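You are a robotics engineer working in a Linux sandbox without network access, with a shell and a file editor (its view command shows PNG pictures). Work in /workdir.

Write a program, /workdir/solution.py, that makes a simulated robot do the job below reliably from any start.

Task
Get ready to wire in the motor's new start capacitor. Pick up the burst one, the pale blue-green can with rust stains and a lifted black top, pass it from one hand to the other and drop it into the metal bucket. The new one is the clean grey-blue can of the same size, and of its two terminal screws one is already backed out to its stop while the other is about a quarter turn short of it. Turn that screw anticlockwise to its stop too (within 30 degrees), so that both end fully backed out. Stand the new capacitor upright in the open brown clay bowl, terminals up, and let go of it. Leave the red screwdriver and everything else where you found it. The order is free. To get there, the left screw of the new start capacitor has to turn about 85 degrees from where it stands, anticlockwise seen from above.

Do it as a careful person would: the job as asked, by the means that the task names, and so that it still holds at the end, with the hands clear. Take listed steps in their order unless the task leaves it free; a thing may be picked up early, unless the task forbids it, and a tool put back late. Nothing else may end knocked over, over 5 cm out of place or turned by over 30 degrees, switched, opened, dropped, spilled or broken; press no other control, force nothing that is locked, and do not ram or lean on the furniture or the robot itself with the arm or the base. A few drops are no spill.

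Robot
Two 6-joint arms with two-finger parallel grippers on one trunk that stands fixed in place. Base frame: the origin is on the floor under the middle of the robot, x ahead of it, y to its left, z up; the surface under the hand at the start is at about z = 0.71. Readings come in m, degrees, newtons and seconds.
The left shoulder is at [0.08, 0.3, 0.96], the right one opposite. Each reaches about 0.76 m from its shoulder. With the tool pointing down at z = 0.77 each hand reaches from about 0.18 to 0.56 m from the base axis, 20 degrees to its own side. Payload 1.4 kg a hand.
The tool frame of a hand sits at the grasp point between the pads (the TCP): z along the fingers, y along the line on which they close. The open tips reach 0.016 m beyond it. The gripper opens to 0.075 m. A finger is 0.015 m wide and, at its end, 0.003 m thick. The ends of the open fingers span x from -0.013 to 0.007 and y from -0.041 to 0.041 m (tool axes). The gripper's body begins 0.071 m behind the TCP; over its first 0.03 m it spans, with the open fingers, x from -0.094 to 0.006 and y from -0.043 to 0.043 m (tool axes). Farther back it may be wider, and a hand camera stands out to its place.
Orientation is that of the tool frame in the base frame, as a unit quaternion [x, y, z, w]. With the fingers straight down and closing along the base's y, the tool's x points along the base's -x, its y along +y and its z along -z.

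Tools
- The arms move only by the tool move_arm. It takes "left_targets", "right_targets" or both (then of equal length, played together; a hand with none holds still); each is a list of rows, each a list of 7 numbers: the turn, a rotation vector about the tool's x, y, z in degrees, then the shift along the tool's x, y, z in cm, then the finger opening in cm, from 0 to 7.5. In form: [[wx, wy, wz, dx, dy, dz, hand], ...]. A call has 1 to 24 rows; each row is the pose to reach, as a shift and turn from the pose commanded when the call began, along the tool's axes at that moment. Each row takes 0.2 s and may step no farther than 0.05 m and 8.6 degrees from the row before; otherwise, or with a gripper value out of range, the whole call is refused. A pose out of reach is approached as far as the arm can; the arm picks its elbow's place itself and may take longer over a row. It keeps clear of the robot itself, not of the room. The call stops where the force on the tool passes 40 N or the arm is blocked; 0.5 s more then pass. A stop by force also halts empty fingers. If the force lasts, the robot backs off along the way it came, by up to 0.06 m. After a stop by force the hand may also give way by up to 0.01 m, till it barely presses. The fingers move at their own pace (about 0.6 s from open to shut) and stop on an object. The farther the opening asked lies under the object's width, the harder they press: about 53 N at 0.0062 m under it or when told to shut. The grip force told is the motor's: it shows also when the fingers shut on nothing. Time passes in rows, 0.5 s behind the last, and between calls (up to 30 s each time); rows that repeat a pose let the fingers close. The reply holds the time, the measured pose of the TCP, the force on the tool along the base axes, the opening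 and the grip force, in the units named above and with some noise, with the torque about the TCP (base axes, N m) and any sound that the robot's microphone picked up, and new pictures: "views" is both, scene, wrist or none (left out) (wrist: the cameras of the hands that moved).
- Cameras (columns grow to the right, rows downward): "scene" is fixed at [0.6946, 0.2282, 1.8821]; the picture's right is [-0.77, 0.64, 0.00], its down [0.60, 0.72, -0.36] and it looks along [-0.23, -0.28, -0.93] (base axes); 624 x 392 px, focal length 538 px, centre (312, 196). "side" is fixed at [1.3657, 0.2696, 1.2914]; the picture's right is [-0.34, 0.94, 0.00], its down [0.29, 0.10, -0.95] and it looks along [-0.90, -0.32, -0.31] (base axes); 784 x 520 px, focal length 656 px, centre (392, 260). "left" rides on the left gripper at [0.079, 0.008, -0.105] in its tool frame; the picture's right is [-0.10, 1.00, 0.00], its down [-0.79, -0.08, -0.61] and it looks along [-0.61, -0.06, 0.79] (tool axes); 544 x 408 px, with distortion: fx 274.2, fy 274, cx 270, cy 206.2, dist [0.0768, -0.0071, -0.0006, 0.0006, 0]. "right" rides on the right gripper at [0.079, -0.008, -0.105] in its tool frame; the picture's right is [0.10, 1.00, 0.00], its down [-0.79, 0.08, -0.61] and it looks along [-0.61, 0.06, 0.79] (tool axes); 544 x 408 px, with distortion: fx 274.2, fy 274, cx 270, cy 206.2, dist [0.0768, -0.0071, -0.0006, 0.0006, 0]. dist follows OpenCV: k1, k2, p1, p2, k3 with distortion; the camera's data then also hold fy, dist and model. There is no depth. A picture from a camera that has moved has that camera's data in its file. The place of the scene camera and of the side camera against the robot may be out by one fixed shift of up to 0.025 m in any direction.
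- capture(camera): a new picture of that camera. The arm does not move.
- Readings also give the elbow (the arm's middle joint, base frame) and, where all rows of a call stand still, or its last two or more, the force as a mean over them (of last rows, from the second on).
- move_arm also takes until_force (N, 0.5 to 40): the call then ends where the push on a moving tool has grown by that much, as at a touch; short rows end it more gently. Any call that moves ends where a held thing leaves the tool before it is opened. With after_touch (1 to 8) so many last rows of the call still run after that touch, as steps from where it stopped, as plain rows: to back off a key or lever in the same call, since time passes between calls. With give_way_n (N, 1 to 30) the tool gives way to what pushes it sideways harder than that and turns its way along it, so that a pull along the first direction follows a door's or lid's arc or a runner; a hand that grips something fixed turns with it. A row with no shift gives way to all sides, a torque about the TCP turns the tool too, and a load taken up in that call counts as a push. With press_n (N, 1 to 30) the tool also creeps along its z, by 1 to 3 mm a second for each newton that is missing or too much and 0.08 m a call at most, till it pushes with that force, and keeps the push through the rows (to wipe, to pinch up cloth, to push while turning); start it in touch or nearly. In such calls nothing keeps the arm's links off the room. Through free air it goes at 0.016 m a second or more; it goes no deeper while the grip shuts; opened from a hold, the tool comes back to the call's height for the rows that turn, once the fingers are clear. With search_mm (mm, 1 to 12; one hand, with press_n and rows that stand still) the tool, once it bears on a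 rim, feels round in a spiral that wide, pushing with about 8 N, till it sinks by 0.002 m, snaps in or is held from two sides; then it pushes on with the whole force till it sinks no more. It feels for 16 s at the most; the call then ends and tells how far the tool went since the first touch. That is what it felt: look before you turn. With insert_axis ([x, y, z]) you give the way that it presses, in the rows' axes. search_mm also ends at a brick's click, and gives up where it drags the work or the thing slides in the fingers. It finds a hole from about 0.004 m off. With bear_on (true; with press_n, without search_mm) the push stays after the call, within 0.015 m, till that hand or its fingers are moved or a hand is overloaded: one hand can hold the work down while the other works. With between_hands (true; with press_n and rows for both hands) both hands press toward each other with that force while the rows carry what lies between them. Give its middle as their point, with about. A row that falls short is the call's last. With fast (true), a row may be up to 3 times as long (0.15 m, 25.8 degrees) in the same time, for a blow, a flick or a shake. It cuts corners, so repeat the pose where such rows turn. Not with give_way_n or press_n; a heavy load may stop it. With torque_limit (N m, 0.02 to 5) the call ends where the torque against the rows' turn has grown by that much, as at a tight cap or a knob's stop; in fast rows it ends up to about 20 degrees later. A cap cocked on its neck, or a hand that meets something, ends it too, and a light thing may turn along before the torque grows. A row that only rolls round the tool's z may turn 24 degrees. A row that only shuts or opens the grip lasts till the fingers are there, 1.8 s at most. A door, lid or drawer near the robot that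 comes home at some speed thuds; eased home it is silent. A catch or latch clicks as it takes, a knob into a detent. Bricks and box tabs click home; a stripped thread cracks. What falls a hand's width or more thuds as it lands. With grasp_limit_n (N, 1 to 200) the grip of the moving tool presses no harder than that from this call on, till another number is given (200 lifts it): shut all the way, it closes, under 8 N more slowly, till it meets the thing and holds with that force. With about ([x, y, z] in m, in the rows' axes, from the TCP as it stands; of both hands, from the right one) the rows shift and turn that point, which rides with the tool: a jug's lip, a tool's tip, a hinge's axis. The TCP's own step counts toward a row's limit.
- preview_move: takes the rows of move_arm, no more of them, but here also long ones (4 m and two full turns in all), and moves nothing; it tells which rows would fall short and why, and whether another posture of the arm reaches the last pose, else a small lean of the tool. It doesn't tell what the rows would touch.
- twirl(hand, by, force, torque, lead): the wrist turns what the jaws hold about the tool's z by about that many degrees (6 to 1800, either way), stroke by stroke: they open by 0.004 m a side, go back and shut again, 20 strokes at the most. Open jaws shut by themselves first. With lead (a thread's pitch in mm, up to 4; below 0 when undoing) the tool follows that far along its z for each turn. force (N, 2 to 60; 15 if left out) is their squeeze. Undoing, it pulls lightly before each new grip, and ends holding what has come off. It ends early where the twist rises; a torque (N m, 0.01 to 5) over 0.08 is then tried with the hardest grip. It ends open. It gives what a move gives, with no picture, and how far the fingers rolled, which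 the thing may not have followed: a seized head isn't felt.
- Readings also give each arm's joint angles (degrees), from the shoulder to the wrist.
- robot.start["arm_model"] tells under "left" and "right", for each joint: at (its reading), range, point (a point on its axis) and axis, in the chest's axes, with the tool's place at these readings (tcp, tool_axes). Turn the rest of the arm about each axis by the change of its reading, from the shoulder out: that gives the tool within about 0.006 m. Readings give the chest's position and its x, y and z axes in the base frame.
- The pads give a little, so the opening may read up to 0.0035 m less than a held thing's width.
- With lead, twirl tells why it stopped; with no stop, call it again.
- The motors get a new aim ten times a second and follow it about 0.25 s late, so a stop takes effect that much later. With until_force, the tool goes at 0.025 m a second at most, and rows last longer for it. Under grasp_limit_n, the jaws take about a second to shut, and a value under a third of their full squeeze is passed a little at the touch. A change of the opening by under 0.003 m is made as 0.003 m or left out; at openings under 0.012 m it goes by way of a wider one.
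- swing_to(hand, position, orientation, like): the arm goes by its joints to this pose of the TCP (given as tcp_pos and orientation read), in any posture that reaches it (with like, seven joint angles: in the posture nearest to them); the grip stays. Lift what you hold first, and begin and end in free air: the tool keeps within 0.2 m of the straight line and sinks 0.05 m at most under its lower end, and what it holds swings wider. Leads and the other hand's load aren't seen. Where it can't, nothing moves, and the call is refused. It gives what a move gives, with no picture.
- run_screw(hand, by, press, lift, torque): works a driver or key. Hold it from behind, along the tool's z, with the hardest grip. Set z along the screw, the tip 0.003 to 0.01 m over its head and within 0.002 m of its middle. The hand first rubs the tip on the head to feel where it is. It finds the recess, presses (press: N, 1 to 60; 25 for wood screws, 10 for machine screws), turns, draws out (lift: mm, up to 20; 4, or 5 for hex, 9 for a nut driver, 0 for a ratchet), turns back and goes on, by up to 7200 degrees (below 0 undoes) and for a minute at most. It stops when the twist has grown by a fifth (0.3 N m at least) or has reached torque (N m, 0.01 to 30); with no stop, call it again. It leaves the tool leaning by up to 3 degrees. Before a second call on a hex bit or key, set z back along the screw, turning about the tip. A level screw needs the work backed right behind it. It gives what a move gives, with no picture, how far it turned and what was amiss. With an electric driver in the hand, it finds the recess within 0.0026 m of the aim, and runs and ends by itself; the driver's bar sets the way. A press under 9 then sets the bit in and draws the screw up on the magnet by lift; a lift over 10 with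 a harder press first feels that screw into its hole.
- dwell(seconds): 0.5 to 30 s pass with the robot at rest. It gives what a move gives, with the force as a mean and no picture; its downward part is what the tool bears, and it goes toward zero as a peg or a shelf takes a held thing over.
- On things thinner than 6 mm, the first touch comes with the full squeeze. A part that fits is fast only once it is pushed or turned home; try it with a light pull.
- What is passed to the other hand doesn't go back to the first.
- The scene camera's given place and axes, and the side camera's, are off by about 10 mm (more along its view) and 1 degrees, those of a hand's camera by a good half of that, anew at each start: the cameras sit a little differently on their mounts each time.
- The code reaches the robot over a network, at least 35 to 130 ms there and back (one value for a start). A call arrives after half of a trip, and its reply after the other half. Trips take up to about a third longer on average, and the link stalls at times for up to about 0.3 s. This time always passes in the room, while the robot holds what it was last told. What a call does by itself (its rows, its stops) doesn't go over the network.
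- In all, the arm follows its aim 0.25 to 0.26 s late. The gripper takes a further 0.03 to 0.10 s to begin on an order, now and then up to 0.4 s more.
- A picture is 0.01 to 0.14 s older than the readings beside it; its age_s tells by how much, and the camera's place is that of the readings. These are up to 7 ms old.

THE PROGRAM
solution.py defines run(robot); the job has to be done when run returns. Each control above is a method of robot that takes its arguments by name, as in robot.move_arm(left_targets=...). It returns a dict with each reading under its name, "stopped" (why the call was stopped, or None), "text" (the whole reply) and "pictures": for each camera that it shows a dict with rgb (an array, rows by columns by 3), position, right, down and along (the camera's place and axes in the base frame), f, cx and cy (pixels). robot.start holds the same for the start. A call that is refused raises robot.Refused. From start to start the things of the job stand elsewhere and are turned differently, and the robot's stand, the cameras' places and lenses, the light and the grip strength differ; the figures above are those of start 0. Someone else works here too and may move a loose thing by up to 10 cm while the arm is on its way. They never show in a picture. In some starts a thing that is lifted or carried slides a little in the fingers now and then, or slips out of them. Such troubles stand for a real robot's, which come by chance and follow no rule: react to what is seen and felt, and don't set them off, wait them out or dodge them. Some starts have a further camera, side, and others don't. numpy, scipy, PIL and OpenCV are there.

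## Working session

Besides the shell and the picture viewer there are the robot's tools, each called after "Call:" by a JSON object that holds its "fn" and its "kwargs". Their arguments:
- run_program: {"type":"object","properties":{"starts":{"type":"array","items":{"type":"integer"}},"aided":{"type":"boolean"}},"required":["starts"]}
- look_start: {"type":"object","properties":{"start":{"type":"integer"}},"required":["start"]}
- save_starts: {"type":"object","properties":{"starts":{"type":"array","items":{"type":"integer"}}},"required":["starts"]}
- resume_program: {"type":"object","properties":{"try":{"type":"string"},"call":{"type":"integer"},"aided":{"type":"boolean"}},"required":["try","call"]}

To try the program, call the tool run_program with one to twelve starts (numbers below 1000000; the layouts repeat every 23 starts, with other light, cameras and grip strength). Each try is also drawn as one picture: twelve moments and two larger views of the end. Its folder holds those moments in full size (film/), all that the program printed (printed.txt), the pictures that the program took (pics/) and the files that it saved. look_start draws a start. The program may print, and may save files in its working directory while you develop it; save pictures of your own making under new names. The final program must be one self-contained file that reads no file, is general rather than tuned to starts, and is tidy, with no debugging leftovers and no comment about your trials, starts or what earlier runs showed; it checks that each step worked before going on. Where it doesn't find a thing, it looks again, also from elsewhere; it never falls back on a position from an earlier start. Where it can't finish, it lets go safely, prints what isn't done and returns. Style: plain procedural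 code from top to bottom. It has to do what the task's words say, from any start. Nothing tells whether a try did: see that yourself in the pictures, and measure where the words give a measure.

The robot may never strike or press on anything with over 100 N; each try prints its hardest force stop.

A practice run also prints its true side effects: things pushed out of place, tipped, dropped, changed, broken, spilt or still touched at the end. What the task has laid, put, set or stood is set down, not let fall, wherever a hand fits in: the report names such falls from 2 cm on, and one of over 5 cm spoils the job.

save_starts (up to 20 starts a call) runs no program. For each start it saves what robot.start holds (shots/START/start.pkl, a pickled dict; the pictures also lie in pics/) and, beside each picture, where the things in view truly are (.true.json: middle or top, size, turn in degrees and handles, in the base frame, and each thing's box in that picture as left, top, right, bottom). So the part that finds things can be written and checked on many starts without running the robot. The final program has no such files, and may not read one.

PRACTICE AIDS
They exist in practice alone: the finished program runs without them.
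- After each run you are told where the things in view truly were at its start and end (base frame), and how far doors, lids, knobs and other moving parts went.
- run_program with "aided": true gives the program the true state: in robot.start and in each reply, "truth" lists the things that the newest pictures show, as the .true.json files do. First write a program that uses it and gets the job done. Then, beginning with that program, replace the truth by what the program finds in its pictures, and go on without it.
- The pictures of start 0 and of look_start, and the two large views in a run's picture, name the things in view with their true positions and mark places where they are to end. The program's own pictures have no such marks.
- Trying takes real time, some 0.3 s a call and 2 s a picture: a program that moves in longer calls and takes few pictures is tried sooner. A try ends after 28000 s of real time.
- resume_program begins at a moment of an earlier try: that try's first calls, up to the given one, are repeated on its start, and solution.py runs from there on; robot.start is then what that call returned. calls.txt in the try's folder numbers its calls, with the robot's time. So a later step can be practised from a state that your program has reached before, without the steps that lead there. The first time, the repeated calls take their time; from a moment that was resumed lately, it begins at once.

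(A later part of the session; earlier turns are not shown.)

```bash
cd /workdir; ls; ls runs | tail -20; wc -l dev/src/*.py; cat dev/src/a.py
```

```text
dev
pics
runs
shots
solution.py
start0
005_start1
006_start1
007_start1
008_start1
008_start8
009_start1
010_start1
011_start1
012_start1
013_start1
014_start1
014_start4
015_start1
016_start1
017_start49
017_start51
017_start57
017_start62
017_start63
017_start68
  389 dev/src/a.py
  511 dev/src/b.py
  519 dev/src/c.py
   56 dev/src/dev.py
 1475 total
"""Bin the burst capacitor, back out the new one's left screw and stand the new one in the bowl.

Lengths are in metres and angles in degrees; poses are 4x4 matrices in the base frame.
A can's frame sits in the middle of its body: x towards the terminals, z through the label.
The dict `job` holds the robot, what it was last told and where things were last seen.
A step that fails one of its checks raises RuntimeError and is begun again.
"""

import base64
import itertools
import zlib

import cv2
import numpy as np
from numpy.linalg import inv, norm
from scipy.optimize import least_squares
from scipy.spatial.transform import Rotation

UP = np.array([0.0, 0.0, 1.0])
TABLE = 0.71
HANDS = ("left", "right")

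# The things of the job.
CAN_RADIUS = 0.025
CAN_HALF = 0.0495
CAN_PROFILE = [(-CAN_HALF, 0.022), (-0.0465, 0.025), (0.0465, 0.025), (CAN_HALF, 0.0225)]
LEFT_SCREW = np.array([0.064, 0.0095, 0.004])  # top of its head, in the can's frame
RIMS = {"bowl": (TABLE + 0.076, (0.054, 0.061)), "bucket": (TABLE + 0.258, (0.131, 0.139))}
BOWL_DEPTH = 0.067

# One of the two like blocks of print on the new can: 96 x 76 cells of 0.5 mm, two bits of ink each.
LABEL = (
@LABEL@
)
LABEL_CELL = 0.0005
LABEL_ARC = 0.0201  # radians round the can for each cell
LABEL_START = -0.043

# The hand, in its tool frame; a finger's y counts from its pad.
OPEN = 0.075
FINGERTIP = np.array([0.0065, 0.0015, 0.0155])
FINGER = np.array([
    [0.007, 0.0, 0.016], [-0.005, 0.003, 0.016], [0.007, 0.008, -0.006], [-0.03, 0.0, -0.015],
    [0.004, 0.02, -0.035], [0.003, 0.031, -0.06], [0.003, 0.0, -0.06], [-0.09, 0.0, -0.055],
    [-0.09, 0.02, -0.06]])
PALM = np.array([
    [0.006, 0.05, -0.1], [-0.094, 0.05, -0.1], [0.04, 0.005, -0.122], [0.068, 0.02, -0.112],
    [0.088, 0.02, -0.098], [0.098, 0.02, -0.118], [-0.02, 0.025, -0.18], [-0.07, 0.025, -0.18]])
PINCH = np.array([0.002, 0.0, 0.0128])  # where the top of a screw's head sits between the tips
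WRIST = np.array([-0.0445, 0.0, -0.1666])
JOINTS = [0, 1, 3, 4, 5, 6]
BENT_ELBOW, STRAIGHT_ELBOW = 28, 18  # the least bend for planned poses, and for corrections to them

# Places that suit the arms: where they wait, where the screw is turned, where the hands meet.
PARKING = {"left": ([0.24, 0.46, 1.06], 45, 25), "right": ([0.30, -0.42, 0.90], -25, 0)}
BARE_SPOTS = {"left": [(0.33, -0.02, 0.81), (0.31, -0.07, 0.8), (0.33, 0.03, 0.8), (0.35, -0.03, 0.86)],
              "right": [(0.32, -0.2, 0.82), (0.31, -0.1, 0.81), (0.31, -0.28, 0.81), (0.29, -0.2, 0.86)]}
WORK_SPOT = np.array([0.385, -0.19, TABLE + CAN_RADIUS])
WORK_YAW = 15
MEETINGS = [([0.40, -0.17, 0.815], 40), ([0.37, -0.20, 0.815], 50)]
GIVING_ROLL, TAKING_ROLL = 35, -65  # the hands' leans round the can as it is passed
SCREW_YAW = -42  # the hand's heading against the can's as it takes the screw
TRIES = 10

GLARE = 5.55  # the log of the brightness from which colours are washed out

# The bench as a grid, for looking at pictures from above.
CELL = 0.004
GRID = np.stack(np.meshgrid(np.arange(0.16, 1.0, CELL), np.arange(-0.62, 0.68, CELL),
                            indexing="ij"), -1)


# ---------------------------------------------------------------- geometry

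def unit(vector):
    return vector / (norm(vector, axis=-1, keepdims=True) + 1e-12)


def shifted(vector):
    pose = np.eye(4)
    pose[:3, 3] = vector
    return pose


def turned(vector):
    pose = np.eye(4)
    pose[:3, :3] = cv2.Rodrigues(np.radians(np.array(vector, float)))[0]
    return pose


def frame(position, axes):
    """The pose with these x, y and z axes, made exactly square."""
    u, _, v = np.linalg.svd(np.array(axes, float).T)
    pose = shifted(position)
    pose[:3, :3] = u @ v
    return pose


def frame_along(position, x, roughly_z):
    y = unit(np.cross(roughly_z, x))
    return frame(position, [unit(x), y, np.cross(unit(x), y)])


def place(pose):
    return pose[:3, 3]


def apply(pose, points):
    return points @ pose[:3, :3].T + place(pose)


def turn_between(a, b):
    """The rotation vector from a to b, in a's axes."""
    return np.degrees(Rotation.from_matrix(a[:3, :3].T @ b[:3, :3]).as_rotvec())


def turn_onto(a, b):
    """The least turn that lays direction a along direction b."""
    return turned(unit(np.cross(a, b)) * np.degrees(np.arctan2(norm(np.cross(a, b)), a @ b)))


def heading(vector):
    return np.degrees(np.arctan2(vector[1], vector[0]))


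def wrapped(angle):
    return (angle + 180) % 360 - 180


def pointing(position, yaw, pitch):
    """A tool pose: fingers down, leaning by pitch towards the heading yaw, camera behind."""
    return shifted(position) @ turned(UP * yaw) @ turned([0, 180 - pitch, 0])


def lifted(pose, height):
    return shifted(UP * height) @ pose


def backed(tool, distance):
    return tool @ shifted([0, 0, -distance])


def circle(radius, count):
    """Points round the z axis."""
    angles = np.linspace(0, 2 * np.pi, count, endpoint=False)
    return radius * np.c_[np.cos(angles), np.sin(angles), np.zeros(count)]


def can_points(count):
    return np.concatenate([circle(r, count)[:, ::-1] + [x, 0, 0] for x, r in CAN_PROFILE])


def both_sides(points, opening=0.0):
    points = points + [0, opening / 2, 0]
    return np.array([points * [1, -1, 1], points])


# ---------------------------------------------------------------- the arms' reach

def arm_model(start, hand):
    model = start["arm_model"][hand]
    chest = frame(start["chest position"], start["chest axes"])
    limits = np.array(model["range"], float)[JOINTS] + [3, -3]
    return {"at": np.array(model["at"])[JOINTS], "limits": limits,
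            "points": apply(chest, np.array(model["point"])[JOINTS]),
            "axes": unit(np.array(model["axis"])[JOINTS]) @ chest[:3, :3].T,
            "tool": chest @ frame(model["tcp"], model["tool_axes"])}


def forward(arm, joints):
    """The tool's pose and each joint's point and axis at these angles."""
    pose, points, axes = np.eye(4), [], []
    for point, axis, angle in zip(arm["points"], arm["axes"], joints - arm["at"]):
        points.append(apply(pose, point))
        axes.append(pose[:3, :3] @ axis)
        turn = turned(axis * angle)
        turn[:3, 3] = point - turn[:3, :3] @ point
        pose = pose @ turn
    return pose @ arm["tool"], np.array(points), np.array(axes)


def inverse(arm, tool, elbow=BENT_ELBOW):
    """The joint angles that reach this pose with the elbow bent by at least so much, or None."""
    base, (low, high) = arm["points"][0], arm["limits"].T
    swing = heading(apply(tool, WRIST) - base) - heading(apply(arm["tool"], WRIST) - base)
    joints = np.array([arm["at"][0] + swing * arm["axes"][0, 2], 40, 90, 0, 90, 0])
    for _ in range(25):
        now, points, axes = forward(arm, joints)
        miss = np.r_[apply(tool, WRIST) - apply(now, WRIST),
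                     0.1 * now[:3, :3] @ np.radians(turn_between(now, tool))]
        if norm(miss) < 1e-4:
            return joints if low[5] < joints[5] < high[5] and joints[2] > elbow else None
        rates = np.c_[np.cross(axes, apply(now, WRIST) - points), 0.1 * axes]
        step = np.degrees(np.linalg.solve(rates @ rates.T + 1e-6 * np.eye(6), rates @ miss))
        joints = wrapped(joints + np.clip(step, -40, 40))
        joints[:5] = np.clip(joints[:5], low[:5], high[:5])
    return None


def outwards(job, hand, point):
    """The level direction from the hand's shoulder to a point."""
    return unit((point - job["arm"][hand]["points"][0]) * [1, 1, 0])


def clearance(job, hand, joints, opening, load=None, targets=()):
    """The room to spare between the arm, with its load, and everything but its targets."""
    tool, links, _ = forward(job["arm"][hand], joints)
    points = np.r_[both_sides(FINGER, opening).reshape(-1, 3), both_sides(PALM).reshape(-1, 3)]
    links = np.linspace(links[2:5], links[3:6], 5).reshape(-1, 3)
    girth = np.r_[np.zeros(len(points)), np.full(len(links), 0.04)]
    if load is not None:
        body = np.r_[can_points(8), [[0.072, 0, 0]]]
        points, girth = np.r_[apply(load, body), points], np.r_[np.full(len(body), -0.004), girth]
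    points = np.r_[apply(tool, points), links]
    gaps = [points[:, 2] - TABLE - 0.003]
    for name, pose in job["seen"].items():
        if name in targets:
            continue
        local = apply(inv(pose), points)
        if name in RIMS:
            side = norm(local[:, :2], axis=1) - RIMS[name][1][1] - 0.1 * np.minimum(local[:, 2], 0)
            gaps.append(np.maximum(side, local[:, 2]) - (0.025 if name == "bucket" else 0.005))
        else:
            local[:, 0] -= np.clip(local[:, 0], -0.04, 0.05)
            gaps.append(norm(local, axis=1) - CAN_RADIUS - 0.006)
    return (np.array(gaps) - girth).min()


def reachable(job, hand, tools, opening=OPEN, load=None, targets=()):
    for tool in tools:
        joints = inverse(job["arm"][hand], tool)
        if joints is None or clearance(job, hand, joints, opening, load, targets) < 0:
            return False
    return True


def first_reachable(job, hand, tools, load=None):
    return next((tool for tool in tools if reachable(job, hand, [tool], load=load)), None)


# ---------------------------------------------------------------- moving

def tool_pose(job, hand):
    reply = job["reply"]
    axes = Rotation.from_quat(reply[hand + "_orientation"]).as_matrix().T
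    return frame(reply[hand + "_tcp_pos"], axes)


def joint_angles(job, hand):
    return np.array(job["reply"][hand + "_joint angles"])[JOINTS]


def opening_of(job, hand):
    return job["reply"][hand + "_opening"]


def follow(job, hand, path, step=0.04, rest=1, **options):
    """Play straight lines through the poses of path, in rows no longer than step."""
    poses, last = [], job["aim"][hand]
    for target in path:
        if inverse(job["arm"][hand], target, STRAIGHT_ELBOW) is None:
            raise RuntimeError(f"a pose is out of the {hand} arm's reach")
        shift, spin = place(target) - place(last), turn_between(last, target)
        count = int(max(norm(shift) / step, norm(spin) / 8)) + 1
        poses += [shifted(shift * k / count) @ last @ turned(spin * k / count)
                  for k in range(1, count + 1)]
        last = target
    poses += [last] * rest
    for first in range(0, len(poses), 24):
        aim, part = job["aim"][hand], poses[first:first + 24]
        rows = [np.r_[turn_between(aim, pose), 100 * place(inv(aim) @ pose),
                      100 * job["grip"][hand]].tolist() for pose in part]
        reply = job["reply"] = job["robot"].move_arm(**{hand + "_targets": rows}, **options)
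        job["aim"][hand] = part[-1]
        if reply["stopped"] or "out of reach" in reply["text"]:
            job["aim"][hand] = tool_pose(job, hand)
            raise RuntimeError(reply["stopped"] or f"the {hand} arm fell short")
        if job["held"][hand] is not None and not holds_can(job, hand):
            raise RuntimeError(f"the can slipped out of the {hand} hand")


def corrected(job, hand, goal):
    """The pose to ask for so that the soft joints bring the tool to goal, or as near as they can."""
    aim, now = job["aim"][hand], tool_pose(job, hand)
    pose = aim @ inv(now) @ goal
    for _ in range(12):
        if inverse(job["arm"][hand], pose, STRAIGHT_ELBOW) is not None:
            break
        pose = shifted(-0.002 * outwards(job, hand, place(pose))) @ pose
    return pose


def reach(job, hand, goal, step=0.02, tolerance=0.002):
    """Go straight to goal, then make up for the soft joints until the readings agree."""
    follow(job, hand, [goal], step)
    for _ in range(3):
        miss = norm(place(goal) - place(tool_pose(job, hand)))
        if not tolerance < miss < 0.035:
            break
        follow(job, hand, [corrected(job, hand, goal)], step, rest=2)
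    if norm(place(goal) - place(tool_pose(job, hand))) > 0.012:
        raise RuntimeError(f"the {hand} hand was held back on its way")


def rise(job, hand, height):
    """Lift the hand straight up, as far as the arm allows."""
    for part in (1, 0.8, 0.6, 0.4, 0.2):
        goal = lifted(job["aim"][hand], height * part)
        if inverse(job["arm"][hand], goal, STRAIGHT_ELBOW) is not None:
            follow(job, hand, [goal], 0.02)
            return


def joint_path(corners):
    path = []
    for a, b in zip(corners, corners[1:]):
        path += list(np.linspace(a, b, int(np.abs(b - a).max() / 5) + 2)[1:])
    return path


def travel(job, hand, goal):
    """Go to goal by the joints, over the shortest of some routes that clears everything."""
    arm, load = job["arm"][hand], job["held"][hand]

    def room(joints):
        return clearance(job, hand, joints, job["grip"][hand], load)

    def ways_up(joints):
        tool = forward(arm, joints)[0]
        ways = [inverse(arm, lifted(tool, height)) for height in (0.05, 0.12, 0.25)]
        ways += [np.array([joints[0], -5, 100, 10, 90, joints[5]])]
        return [[]] + [[way] for way in ways if way is not None]

    for _ in range(4):
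        if room(joint_angles(job, hand)) > 0:
            break
        rise(job, hand, 0.04)
    start, end = inverse(arm, job["aim"][hand], 0), inverse(arm, goal)
    if start is None:
        start = joint_angles(job, hand)
    if end is None:
        raise RuntimeError(f"a pose is out of the {hand} arm's reach")
    routes = [joint_path([start, *a, *b, end]) for a in ways_up(start) for b in ways_up(end)]
    needed = min(0.025, room(start) - 0.002, room(end) - 0.002)
    for route in sorted(routes, key=len):
        if all(room(joints) > needed for joints in route):
            follow(job, hand, [forward(arm, joints)[0] for joints in route[:-1]] + [goal])
            return
    raise RuntimeError(f"no clear way for the {hand} arm")


def park(job, hand):
    spot = pointing(*PARKING[hand])
    if norm(place(spot) - place(job["aim"][hand])) > 0.01:
        travel(job, hand, spot)


def set_grip(job, hand, opening, force=200):
    job["grip"][hand] = opening
    follow(job, hand, [], rest=6, grasp_limit_n=force)
    return opening_of(job, hand)


def holds_can(job, hand):
    return job["grip"][hand] == 0 and 0.043 < opening_of(job, hand) < 0.055


def let_go(job, hand, opening=OPEN):
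    job["held"][hand] = None
    if set_grip(job, hand, opening) < opening - 0.005:
        raise RuntimeError(f"the {hand} hand didn't open")


def lower(job, hand, goal):
    """Lower the held can until the tool stops sinking, which should be at goal."""
    def height():
        return place(tool_pose(job, hand))[2] - place(goal)[2]

    stalled = 0.0
    while height() > -0.02 and stalled < (0.01 if height() < 0.012 else 0.035):
        before = height()
        drop = np.clip(before - 0.008, 0.006, 0.02)
        above = job["aim"][hand] if stalled else corrected(job, hand, lifted(goal, before))
        follow(job, hand, [lifted(above, -drop)], 0.005, rest=2)
        stalled = stalled + drop if before - height() < 0.0015 else 0.0
    rested = stalled and height() < 0.012
    rise(job, hand, stalled)
    if not rested:
        raise RuntimeError("the can didn't come to rest at the height that it should")
```

```bash
cd /workdir; cat dev/src/b.py
```

```text
# ---------------------------------------------------------------- cameras

def camera_pose(picture):
    return frame(picture["position"], [picture["right"], picture["down"], picture["along"]])


def project(cam, points):
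    local = apply(inv(cam["pose"]), points)
    x, y = np.moveaxis(np.clip(local[..., :2] / np.maximum(local[..., 2:], 1e-3), -2, 2), -1, 0)
    k1, k2, p1, p2, k3 = cam["distortion"]
    r = x * x + y * y
    gain = 1 + r * (k1 + r * (k2 + r * k3))
    return cam["centre"] + cam["focal"] * np.stack(
        [x * gain + 2 * p1 * x * y + p2 * (r + 2 * x * x),
         y * gain + 2 * p2 * x * y + p1 * (r + 2 * y * y)], -1)


def sample(image, pixels):
    pixels = pixels.astype(np.float32)
    return cv2.remap(image, pixels[..., 0], pixels[..., 1], cv2.INTER_LINEAR, borderValue=0)


def visible(cam, pixels):
    return sample(cam["clear"], pixels) > 0.99


def cover(cam, points, margin, value=0):
    """Mark the part of the picture that these points span as hidden."""
    hull = cv2.convexHull(project(cam, points).round().astype(np.int32))
    cv2.fillConvexPoly(cam["clear"], hull, value)
    cv2.polylines(cam["clear"], [hull], True, value, 2 * int(margin) + 1)


def view(job, name):
    """A new picture with its corrected camera, and the robot's own parts marked as hidden."""
    picture = job["robot"].capture(camera=name)["pictures"][name]
    rgb = np.asarray(picture["rgb"], np.float32)
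    cam = {"pose": camera_pose(picture), "rgb": rgb, "log": np.log(rgb + 12),
           "clear": np.ones(rgb.shape[:2], np.float32),
           "focal": np.array([picture["f"], picture.get("fy", picture["f"])]),
           "centre": np.array([picture["cx"], picture["cy"]]),
           "distortion": picture.get("dist", np.zeros(5))}
    if name in HANDS:
        tool = cam["tool"] = cam["pose"] @ inv(job["mount"][name])
        cam["pose"] = shifted(tool[:3, :3] @ job["offset"][name]) @ cam["pose"]
        for finger in both_sides(FINGER, opening_of(job, name)):
            cover(cam, apply(tool, finger), 4)
        cam["clear"][int(project(cam, apply(tool, np.array([0.006, 0, -0.06])))[1]):] = 0
        return cam
    cam["pose"] = shifted(job["offset"][name]) @ cam["pose"]
    scale = cam["focal"][0] / (place(cam["pose"])[2] - 1.0)
    for hand in HANDS:
        tool, links, _ = forward(job["arm"][hand], joint_angles(job, hand))
        for k in range(1, 5):
            cover(cam, links[k:k + 2], 0.05 * scale)
        for part in (both_sides(FINGER, opening_of(job, hand)), both_sides(PALM)):
            cover(cam, apply(tool, part.reshape(-1, 3)), 0.008 * scale)
        if job["held"][hand] is not None:
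            cover(cam, apply(tool @ job["held"][hand], can_points(8)), 0.005 * scale)
    return cam


def find_fingertip(shade, pixel, span):
    """The topmost point of the dark finger within span of this pixel."""
    zoom = 4
    x, y = np.maximum(np.round(pixel).astype(int) - span, 0)
    window = cv2.resize(shade[y:y + 2 * span + 24, x:x + 2 * span], None, fx=zoom, fy=zoom,
                        interpolation=cv2.INTER_CUBIC)
    dark = window <= (1 + np.percentile(window, 3)) / 2
    _, parts, sizes, _ = cv2.connectedComponentsWithStats(dark.astype(np.uint8))
    rows, columns = np.nonzero(parts == sizes[1:, cv2.CC_STAT_AREA].argmax() + 1)
    top = rows < rows.min() + 2 * zoom
    return np.array([x, y]) + (np.array([columns[top].mean(), rows[top].mean()]) + 0.5) / zoom - 0.5


def calibrate(job, hand):
    """Find where the hand's camera really sits, from the fingertips at two openings."""
    for spot in BARE_SPOTS[hand]:
        tool = pointing(spot, heading(outwards(job, hand, spot)), 0)
        if not reachable(job, hand, [tool]):
            continue
        travel(job, hand, tool)
        shots = []
        for opening in (OPEN, 0.016):
            tips = both_sides(FINGERTIP, set_grip(job, hand, opening))
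            cam = view(job, hand)
            shots.append((cam, apply(cam["tool"], tips), cam["rgb"].mean(2) + 5))
        set_grip(job, hand, OPEN)
        found, shift = [], 0
        for (cam, tips, grey), (_, _, other), span in zip(shots, shots[::-1], (45, 16)):
            change = grey / other / np.median((grey / other)[:140])
            shade = np.minimum(np.maximum(change, grey / np.median(grey[100:150])), 1)
            found.append([find_fingertip(shade, pixel + shift, span) for pixel in project(cam, tips)])
            shift = np.mean(found[-1] - project(cam, tips), 0)

        def miss(x):
            return np.ravel([project(dict(cam, pose=shifted(cam["tool"][:3, :3] @ x[:3] / 1000)
                                          @ cam["pose"] @ turned(UP * x[3])), tips) - pixels
                             for (cam, tips, _), pixels in zip(shots, found)])

        fit = least_squares(miss, np.zeros(4))
        trace("calibrate", hand, fit.x, fit.fun)
        if np.abs(fit.fun).max() < 1.2 and norm(fit.x[:3]) < 35:
            job["offset"][hand] = job["offset"][hand] + fit.x[:3] / 1000
            return
    raise RuntimeError(f"the {hand} camera can't make out its fingertips")


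# ---------------------------------------------------------------- fitting shapes to pictures

def vertex(before, at, after):
    """Where the parabola through three samples peaks, from the middle one."""
    return np.clip(0.5 * (before - after) / np.minimum(before - 2 * at + after, -1e-6), -1, 1)


def normals(pixels):
    along = unit(np.roll(pixels, -1, 0) - np.roll(pixels, 1, 0))
    return np.c_[along[:, 1], -along[:, 0]]


def find_edges(cam, pixels, across, span, blue, contrast):
    """The best edge within span pixels across each point: its place, if found, if in sight.

    An edge scores by how much bluer its inside is and by its plain contrast, with these weights.
    """
    steps = np.arange(-span - 2, span + 2.1, 0.5)
    lines = pixels[:, None] + steps[:, None] * across[:, None]
    along = across[:, None, ::-1] * [1, -1]
    colours = sum(sample(cam["log"], lines + k * along) for k in (-1.5, -0.5, 0.5, 1.5)) / 4
    colours = (colours[:, :-2] + colours[:, 1:-1] + colours[:, 2:]) / 3
    change = colours[:, :-4] - colours[:, 4:]
    clear = visible(cam, lines)
    score = blue * (change[..., 2] - change[..., 0]) + contrast * np.minimum(norm(change, axis=2), 1)
    score *= clear[:, :-6] & clear[:, 6:]
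    best = (score * np.exp(-0.2 * (steps[3:-3] / span) ** 2)).argmax(1).clip(1, score.shape[1] - 2)
    before, at, after = (score[np.arange(len(best)), best + k] for k in (-1, 0, 1))
    offset = steps[best + 3] + 0.5 * vertex(before, at, after)
    in_sight = clear[:, np.abs(steps) < 2.6].all(1)
    return pixels + offset[:, None] * across, in_sight & (at > 0.04), in_sight


def adjust(cam, pose, points, pixels, across, slack):
    """Move the pose so that its points fall on the pixels, measured along across."""
    def moved(x):
        return shifted(x[:3] / 100) @ pose @ turned(x[3:] * 6)

    def miss(x):
        return ((project(cam, apply(moved(x), points)) - pixels) * across).sum(1)

    x = np.zeros(6)
    rates = np.array([miss(probe / 100) - miss(x) for probe in np.eye(6)]).T * 100
    for _ in range(8):
        off = miss(x)
        weighted = rates.T / (slack ** 2 + off ** 2)
        x -= np.linalg.solve(weighted @ rates + np.eye(6), weighted @ off + x)
    return moved(x), np.abs(miss(x))


def can_outline(cam, can):
    """Points of the can that lie on its outline, their pixels and the outward directions."""
    points = can_points(72)
    local = apply(inv(cam["pose"]) @ can, points)
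    flat = local[:, :2] / np.maximum(local[:, 2:], 1e-3)
    hull = cv2.convexHull(flat.astype(np.float32), returnPoints=False)[:, 0]
    corners = points[np.r_[hull, hull[0]]]
    way = np.r_[0, np.cumsum(norm(np.diff(corners, axis=0), axis=1))]
    even = np.linspace(0, way[-1], 120, endpoint=False)
    points = np.stack([np.interp(even, way, corners[:, k]) for k in range(3)], 1)
    pixels = project(cam, apply(can, points))
    return points, pixels, normals(pixels)


def fit_outline(cam, can, spans):
    """Fit the can to its outline. Gives its pose and the share of the outline that agrees."""
    for span in spans:
        points, pixels, across = can_outline(cam, can)
        edges, found, in_sight = find_edges(cam, pixels, across, span, 1, 0.12 if span < 8 else 0)
        if found.sum() < 20:
            return can, 0
        can, miss = adjust(cam, can, points[found], edges[found], across[found], max(span / 4, 0.7))
    return can, (miss < 1.2).sum() / max(in_sight.sum(), 50)


def best_fit(cam, can):
    """Fit the outline from close by and from afar, and give the best fit."""
    fits = [fit_outline(cam, can, (6, 3, 2))]
    if fits[0][1] < 0.9:
        fits += [fit_outline(cam, can @ shifted([x, 0, 0]), (20, 12, 6, 3, 2)) for x in (0, -0.014, 0.014)]
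    return max(fits, key=lambda fit: fit[1])


def fit_rim(cam, pose, radii):
    """Fit a rim's two edges. Gives its pose and the share of them that agrees."""
    points = np.concatenate([circle(radius, 60) for radius in radii])
    for span in (3, 3, 2, 2):
        pixels = project(cam, apply(pose, points))
        across = np.r_[normals(pixels[:60]), normals(pixels[60:])]
        edges, found, in_sight = find_edges(cam, pixels, across, span, 0, 0.6)
        if found.sum() < 30:
            return pose, 0
        pose, miss = adjust(cam, pose, points[found], edges[found], across[found], 0.7)
    return pose, (miss < 0.8).sum() / max(in_sight.sum(), 80)


def label_ink():
    """The whole label, unrolled: rows run round the can, columns along it."""
    packed = np.frombuffer(zlib.decompress(base64.b85decode(LABEL)), np.uint8)
    block = ((packed[:, None] >> np.array([6, 4, 2, 0])) & 3).reshape(96, 76).astype(np.float32)
    first, second, upper = (np.pad(block / 3, ((0, 0), (k, 78 - k))) for k in (0, 1, 78))
    return cv2.GaussianBlur((first + second) / 2 + upper, (0, 0), 0.7)


def label_point(row, column):
    angle, x = np.broadcast_arrays((row - 47.5) * LABEL_ARC, LABEL_START + LABEL_CELL * column)
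    return np.stack([x, CAN_RADIUS * np.sin(angle), CAN_RADIUS * np.cos(angle)], -1)


def unroll(cam, can, rows, columns):
    """The ink seen on the can's side, over the label and so many cells beyond; where it's seen."""
    points = label_point(np.arange(-rows, 96 + rows)[:, None], np.arange(-columns, 154 + columns))
    pixels = project(cam, apply(can, points))
    eye = place(inv(can) @ cam["pose"])
    facing = (unit(points * [0, 1, 1]) * unit(eye - points)).sum(-1)
    seen = (facing > 0.3) & visible(cam, pixels) & (np.abs(points[..., 0] + 0.0035) < 0.042)
    grey = sample(cam["rgb"], pixels)[..., 1]
    paper = cv2.morphologyEx(cv2.blur(grey, (2, 2)), cv2.MORPH_CLOSE, np.ones((1, 23)))
    return np.clip(1 - grey / (cv2.blur(paper, (15, 1)) + 5), 0, 1) * seen, seen


def match_label(cam, can, label):
    """Look for the label all round the can. Gives the best likeness and the pose that it means."""
    rows, columns = 157, 24
    ink, seen = unroll(cam, can, rows, columns)
    ink, label = cv2.GaussianBlur(ink, (0, 0), 1.3) * seen, cv2.GaussianBlur(label, (0, 0), 1.3)
    seen, ones = seen.astype(np.float32), np.ones_like(label)

    def sums(a, b):
        return cv2.matchTemplate(a, b, cv2.TM_CCORR)

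    count, a, b = sums(seen, ones) + 1, sums(ink, ones), sums(seen, label)
    spread = (sums(ink * ink, ones) - a * a / count) * (sums(seen, label * label) - b * b / count)
    likeness = (sums(ink, label) - a * b / count) / np.sqrt(np.maximum(spread, 1))
    likeness *= np.sqrt(np.clip(count / 4000, 0, 1))
    row, column = np.unravel_index(likeness.argmax(), likeness.shape)
    return likeness[row, column], (can @ shifted([(column - columns) * LABEL_CELL, 0, 0])
                                   @ turned([np.degrees((rows - row) * LABEL_ARC), 0, 0]))


def label_marks(cam, can, label, span):
    """Points of the label and the pixels where the print round them is found."""
    ink, seen = unroll(cam, can, span, span)
    points, found, size = [], [], 24
    for row, column in itertools.product(range(0, 73, 12), range(0, 131, 13)):
        patch = label[row:row + size, column:column + size]
        if patch.std() < 0.06 or seen[row + span:, column + span:][:size, :size].mean() < 0.99:
            continue
        window = ink[row:row + size + 2 * span, column:column + size + 2 * span]
        score = cv2.matchTemplate(window, patch, cv2.TM_CCOEFF_NORMED)
        i, j = np.unravel_index(score.argmax(), score.shape)
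        if score[i, j] > 0.55 and 0 < i < 2 * span and 0 < j < 2 * span:
            middle = np.array([row, column]) + (size - 1) / 2
            off = [i + vertex(*score[i - 1:i + 2, j]), j + vertex(*score[i, j - 1:j + 2])]
            points.append(label_point(*middle))
            found.append(label_point(*(middle + off - span)))
    return np.reshape(points, (-1, 3)), project(cam, apply(can, np.reshape(found, (-1, 3))))


def read_label(cam, can):
    """The new can's exact pose from its label, either way round, or None if it doesn't show."""
    label = label_ink()
    likeness, can = max((match_label(cam, can @ turned(UP * flip), label) for flip in (0, 180)),
                        key=lambda match: match[0])
    if likeness < 0.55:
        trace("label unlike", likeness)
        return None
    for span in (6, 4, 3):
        marks, pixels = label_marks(cam, can, label, span)
        if len(marks) < 12:
            trace("label few marks", likeness, len(marks))
            return None
        points, outline, across = can_outline(cam, can)
        edges, found, _ = find_edges(cam, outline, across, 3, 1, 0.12)
        can, miss = adjust(cam, can, np.r_[marks, marks, points[found]],
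                           np.r_[pixels, pixels, edges[found]],
                           np.r_[np.repeat(np.eye(2), len(marks), 0), 0.3 * across[found]], 0.3)
    trace("label", likeness, len(marks), np.median(miss[:2 * len(marks)]))
    return can if np.median(miss[:2 * len(marks)]) < 0.2 else None


def without_label(cam, can):
    """The can's pose with its label turned away.

    The end with the terminals is the uneven one, and print at one edge shows the way to the label.
    """
    eye = place(cam["pose"]) - place(can)
    can = frame_along(place(can), can[:3, 0] * np.sign(can[:3, 0] @ eye), eye)
    end = np.array([circle(radius, 16)[:, ::-1] + [x, 0, 0]
                    for radius in (0.004, 0.008, 0.012) for x in (0.05, 0.054, 0.058)])
    pixels = project(cam, apply(can, end))
    greys = sample(cam["log"], pixels).mean(2)[visible(cam, pixels)]
    trace("end", len(greys), np.ptp(np.percentile(greys, (5, 90))) if len(greys) else 0)
    if len(greys) < 50 or np.ptp(np.percentile(greys, (5, 90))) < 0.55:
        can = can @ turned(UP * 180)
    inked = (unroll(cam, can, 16, 0)[0] > 0.15).sum(1)
    trace("inked", inked[:64].sum(), inked[64:].sum())
    return can @ turned([120 if inked[:64].sum() > inked[64:].sum() + 25 else -120, 0, 0])


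def slot_angle(cam, can):
    """How far the left screw's slot is from lying along the can, and how clearly it shows."""
    angles = np.arange(-90, 90, 5)
    strip = np.stack(np.meshgrid(np.linspace(-0.0024, 0.0024, 9), np.arange(-8, 9) * 0.0003, [0]),
                     -1)[:, :, 0]
    depths = []
    for angle in angles:
        points = apply(can @ shifted(LEFT_SCREW) @ turned(UP * angle), strip)
        grey = sample(cam["log"], project(cam, points)).mean(2)
        depths.append(np.percentile((grey[:-8] + grey[8:]) / 2 - grey[4:-4], 30, axis=1).max())
    return angles[np.argmax(depths)], max(depths)


# ---------------------------------------------------------------- finding things

def from_above(cam, height):
    pixels = project(cam, np.dstack([GRID, np.full(GRID.shape[:2], height)]))
    return sample(cam["log"], pixels), visible(cam, pixels)


def filtered(image, kernel):
    return cv2.filter2D(image.astype(np.float32), -1, kernel.astype(np.float32),
                        borderType=cv2.BORDER_CONSTANT)


def bench_colour(cam):
    colours, seen = from_above(cam, TABLE)
    near = seen & (GRID[..., 0] > 0.28) & (GRID[..., 0] < 0.8) & (np.abs(GRID[..., 1]) < 0.4)
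    colours = colours[near & (colours.max(2) < GLARE)]
    if len(colours) < 50:
        return np.median(cam["log"], (0, 1))
    return np.median(colours[colours[:, 1] >= np.median(colours[:, 1])], 0)


def find_rim(cam, name, near, lift=0.0):
    """The best circle of the rim's size: how much of it is an edge, and its pose."""
    height, radii = RIMS[name]
    colours, seen = from_above(cam, height + lift)
    seen = cv2.erode(seen.astype(np.float32), np.ones((4, 4)))
    gx, gy = np.gradient(cv2.GaussianBlur(colours, (0, 0), 0.6), axis=(0, 1))
    weight = seen / ((gx * gx + gy * gy).sum(2) + 0.004)
    cells = int(radii[1] / CELL) + 3
    x, y = np.mgrid[-cells:cells + 1, -cells:cells + 1] * CELL
    ring = sum(np.exp(-0.5 * ((np.hypot(x, y) - radius) / 0.003) ** 2) for radius in radii)
    ring, twice = ring / ring.sum(), 2 * np.arctan2(y, x)
    score = (filtered((gx * gx - gy * gy).sum(2) * weight, ring * np.cos(twice))
             + filtered(2 * (gx * gy).sum(2) * weight, ring * np.sin(twice)))
    score /= np.maximum(filtered(seen, ring), 0.85 if near is None else 0.6)
    if near is not None:
        score *= norm(GRID - place(near)[:2], axis=2) < 0.125
    i, j = np.array(np.unravel_index(score[1:-1, 1:-1].argmax(), np.subtract(score.shape, 2))) + 1
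    off = CELL * np.array([vertex(*score[i - 1:i + 2, j]), vertex(*score[i, j - 1:j + 2])])
    return score[i, j], shifted(np.r_[GRID[i, j] + off, height + lift])


def blue_patches(cam, count):
    """The poses of lying cans that would best explain the bluish patches on the bench."""
    colours, seen = from_above(cam, TABLE + 0.032)
    colours = colours - bench_colour(cam)
    blue = (np.clip(colours[..., 2] - colours[..., 0], 0, 0.35)
            * np.clip((colours[..., 1] + 0.9) / 0.4, 0, 1) * seen)
    x, y = np.mgrid[-22:23, -22:23] * CELL
    yaws, scores = np.arange(0, 180, 15), []
    for yaw in np.radians(yaws):
        u, v = np.abs([x * np.cos(yaw) + y * np.sin(yaw), y * np.cos(yaw) - x * np.sin(yaw)])
        inner = (u < 0.046) & (v < 0.022)
        outer = (u < 0.075) & (v < 0.046) & ((u > 0.058) | (v > 0.03))
        scores.append(filtered(blue, inner / inner.sum() - outer / outer.sum()))
    best, yaw, cans = np.max(scores, 0) * (GRID[..., 0] < 0.86), yaws[np.argmax(scores, 0)], []
    while len(cans) < count and best.max() > 0.05:
        cell = np.unravel_index(best.argmax(), best.shape)
        cans.append(shifted(np.r_[GRID[cell], TABLE + CAN_RADIUS]) @ turned(UP * yaw[cell]))
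        best[norm(GRID - GRID[cell], axis=2) < 0.045] = 0
    return cans


def can_tint(cam, can):
    """How much bluer and how much greener than the bench the can is."""
    facing = frame_along(place(can), can[:3, 0], place(cam["pose"]) - place(can))
    spots = np.stack(np.meshgrid(np.linspace(-0.04, 0.04, 17), np.linspace(-0.015, 0.015, 7), [0.02]),
                     -1)[:, :, 0]
    pixels = project(cam, apply(facing, spots))
    colours = sample(cam["log"], pixels)[visible(cam, pixels)]
    colours = colours[colours.max(1) < GLARE] - bench_colour(cam)
    if len(colours) < 10:
        return 0.0, 0.0
    blue, green = colours @ [-1, 0, 1], colours @ [-0.5, 1, -0.5]
    paint = blue >= np.median(blue)
    return np.median(blue[paint]), np.median(green[paint])


def upright(position):
    return frame_along(np.r_[position[:2], TABLE + CAN_HALF], UP, [-1, 0, 0])


def identify(job, cam, name, can):
    """The full pose of this fitted can if it is the named one, else None."""
    blue, green = can_tint(cam, can)
    labelled = read_label(cam, can)
    trace("identify", name, blue, green, labelled is not None)
    if labelled is not None:
        return labelled if name == "new" else None
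    looks_burst = green > 0.025 and not job["binned"]
    return without_label(cam, can) if blue > 0.08 and looks_burst == (name == "burst") else None


def measure_can(job, hand, name, guess):
    """The named can's pose as the hand's camera sees it, at the guess or round about, or None."""
    cam = view(job, hand)
    if "bowl" in job["seen"]:
        hide_bowl_wall(cam, job["seen"]["bowl"])
    patches = blue_patches(cam, 3)
    fits = [best_fit(cam, start) for start in [guess] + patches + [upright(place(p)) for p in patches]]
    fits = [(can, share, norm(place(can) - place(guess))) for can, share in fits]
    for can, share, away in sorted(fits, key=lambda fit: 3 * fit[2] - fit[1]):
        if share > 0.6 and away < 0.25 and -0.01 < place(can)[2] - TABLE < 0.11:
            trace("outline", name, place(guess), place(can), share)
            can = identify(job, cam, name, can)
            if can is not None:
                return can
    return None


def hide_bowl_wall(cam, bowl):
    """Mark the bowl's near wall as hiding what is behind it."""
    clear, (inner, outer) = cam["clear"].copy(), RIMS["bowl"][1]
    if apply(inv(cam["pose"]), place(bowl))[2] > 0.1:
        wall = np.r_[circle(outer, 24), circle(0.045, 24) - UP * (RIMS["bowl"][0] - TABLE)]
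        cover(cam, apply(bowl, wall), 0)
        cover(cam, apply(bowl, circle(inner - 0.004, 24)), 0, value=1)
        cam["clear"] *= clear


def measure_held(job, hand):
    """Bring up to date how the can sits between the fingers."""
    if not holds_can(job, hand):
        raise RuntimeError(f"the {hand} hand doesn't hold the can")
    cam = view(job, hand)
    held = job["held"][hand]
    starts = [cam["tool"] @ turned([0, pivot, 0]) @ held for pivot in (0, 12, -12)]
    for start, spans in itertools.product(starts, ((6, 3, 2), (24, 12, 6, 3, 2))):
        can, share = fit_outline(cam, start, spans)
        labelled = read_label(cam, can) if job["holding"] == "new" else None
        now = inv(cam["tool"]) @ (can if labelled is None else labelled)
        between_pads = abs(place(now)[1]) < 0.005 and abs(now[1, 0]) < 0.12
        trace("held", hand, share, place(now), now[:3, 0], place(held), held[:3, 0])
        if between_pads and now[:3, 0] @ held[:3, 0] > 0.5 and (share > 0.6 or labelled is not None):
            job["held"][hand] = now
            return


def rim_edges(cam, name, rim):
    """How the colours change outwards across a rim, and where that is in sight."""
    inner, outer = RIMS[name][1]
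    rings = np.array([circle(radius, 120) for radius in np.arange(inner - 0.01, outer + 0.006, 0.002)])
    pixels = project(cam, apply(rim, rings))
    colours, seen = sample(cam["log"], pixels), visible(cam, pixels)
    return np.clip(colours[2:] - colours[:-2], -0.4, 0.4), seen[2:] & seen[:-2]


def sight_rim(job, name, near):
    """Look for the bowl or the bucket with the scene camera. Tells whether it showed clearly."""
    cam = view(job, "scene")
    score, rim = find_rim(cam, name, near)
    trace("sight", name, score, place(rim))
    if score > 0.43:
        job["seen"][name], job["edges"][name] = rim, rim_edges(cam, name, rim)
    return score > 0.43


def still_there(job, name):
    """Whether as much of the bowl or the bucket as the arm leaves in sight looks as it did."""
    before, seen_before = job["edges"][name]
    now, seen = rim_edges(view(job, "scene"), name, job["seen"][name])
    seen &= seen_before
    trace("still", name, seen.mean(), unit(before[seen].ravel()) @ unit(now[seen].ravel()))
    return seen.mean() < 0.05 or unit(before[seen].ravel()) @ unit(now[seen].ravel()) > 0.7


def survey_rim(job, name):
    """Find the bowl or the bucket near where it was; else move the arms aside and look all over."""
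    if name not in job["seen"] or not sight_rim(job, name, job["seen"][name]):
        for hand in HANDS:
            park(job, hand)
        if not any(sight_rim(job, name, near) for near in (job["seen"].get(name), None)):
            raise RuntimeError(f"the {name} can't be seen")
    return job["seen"][name]


def survey_cans(job, name):
    """Where the scene camera sees cans lying, the most like the named one first."""
    cam = view(job, "scene")
    if "bucket" in job["seen"]:
        cover(cam, apply(job["seen"]["bucket"], np.r_[circle(0.145, 24), circle(0.1, 24) - UP * 0.26]), 1)
    ranked = []
    for can in blue_patches(cam, 6):
        share, (blue, green) = fit_outline(cam, can, (3, 2, 2))[1], can_tint(cam, can)
        trace("patch", place(can), share, blue, green)
        if share > 0.7 and blue > 0.12:
            ranked.append((share - 15 * abs(green - (0.036 if name == "burst" else 0.005)), can))
    return [can for _, can in sorted(ranked, key=lambda entry: -entry[0])]
```

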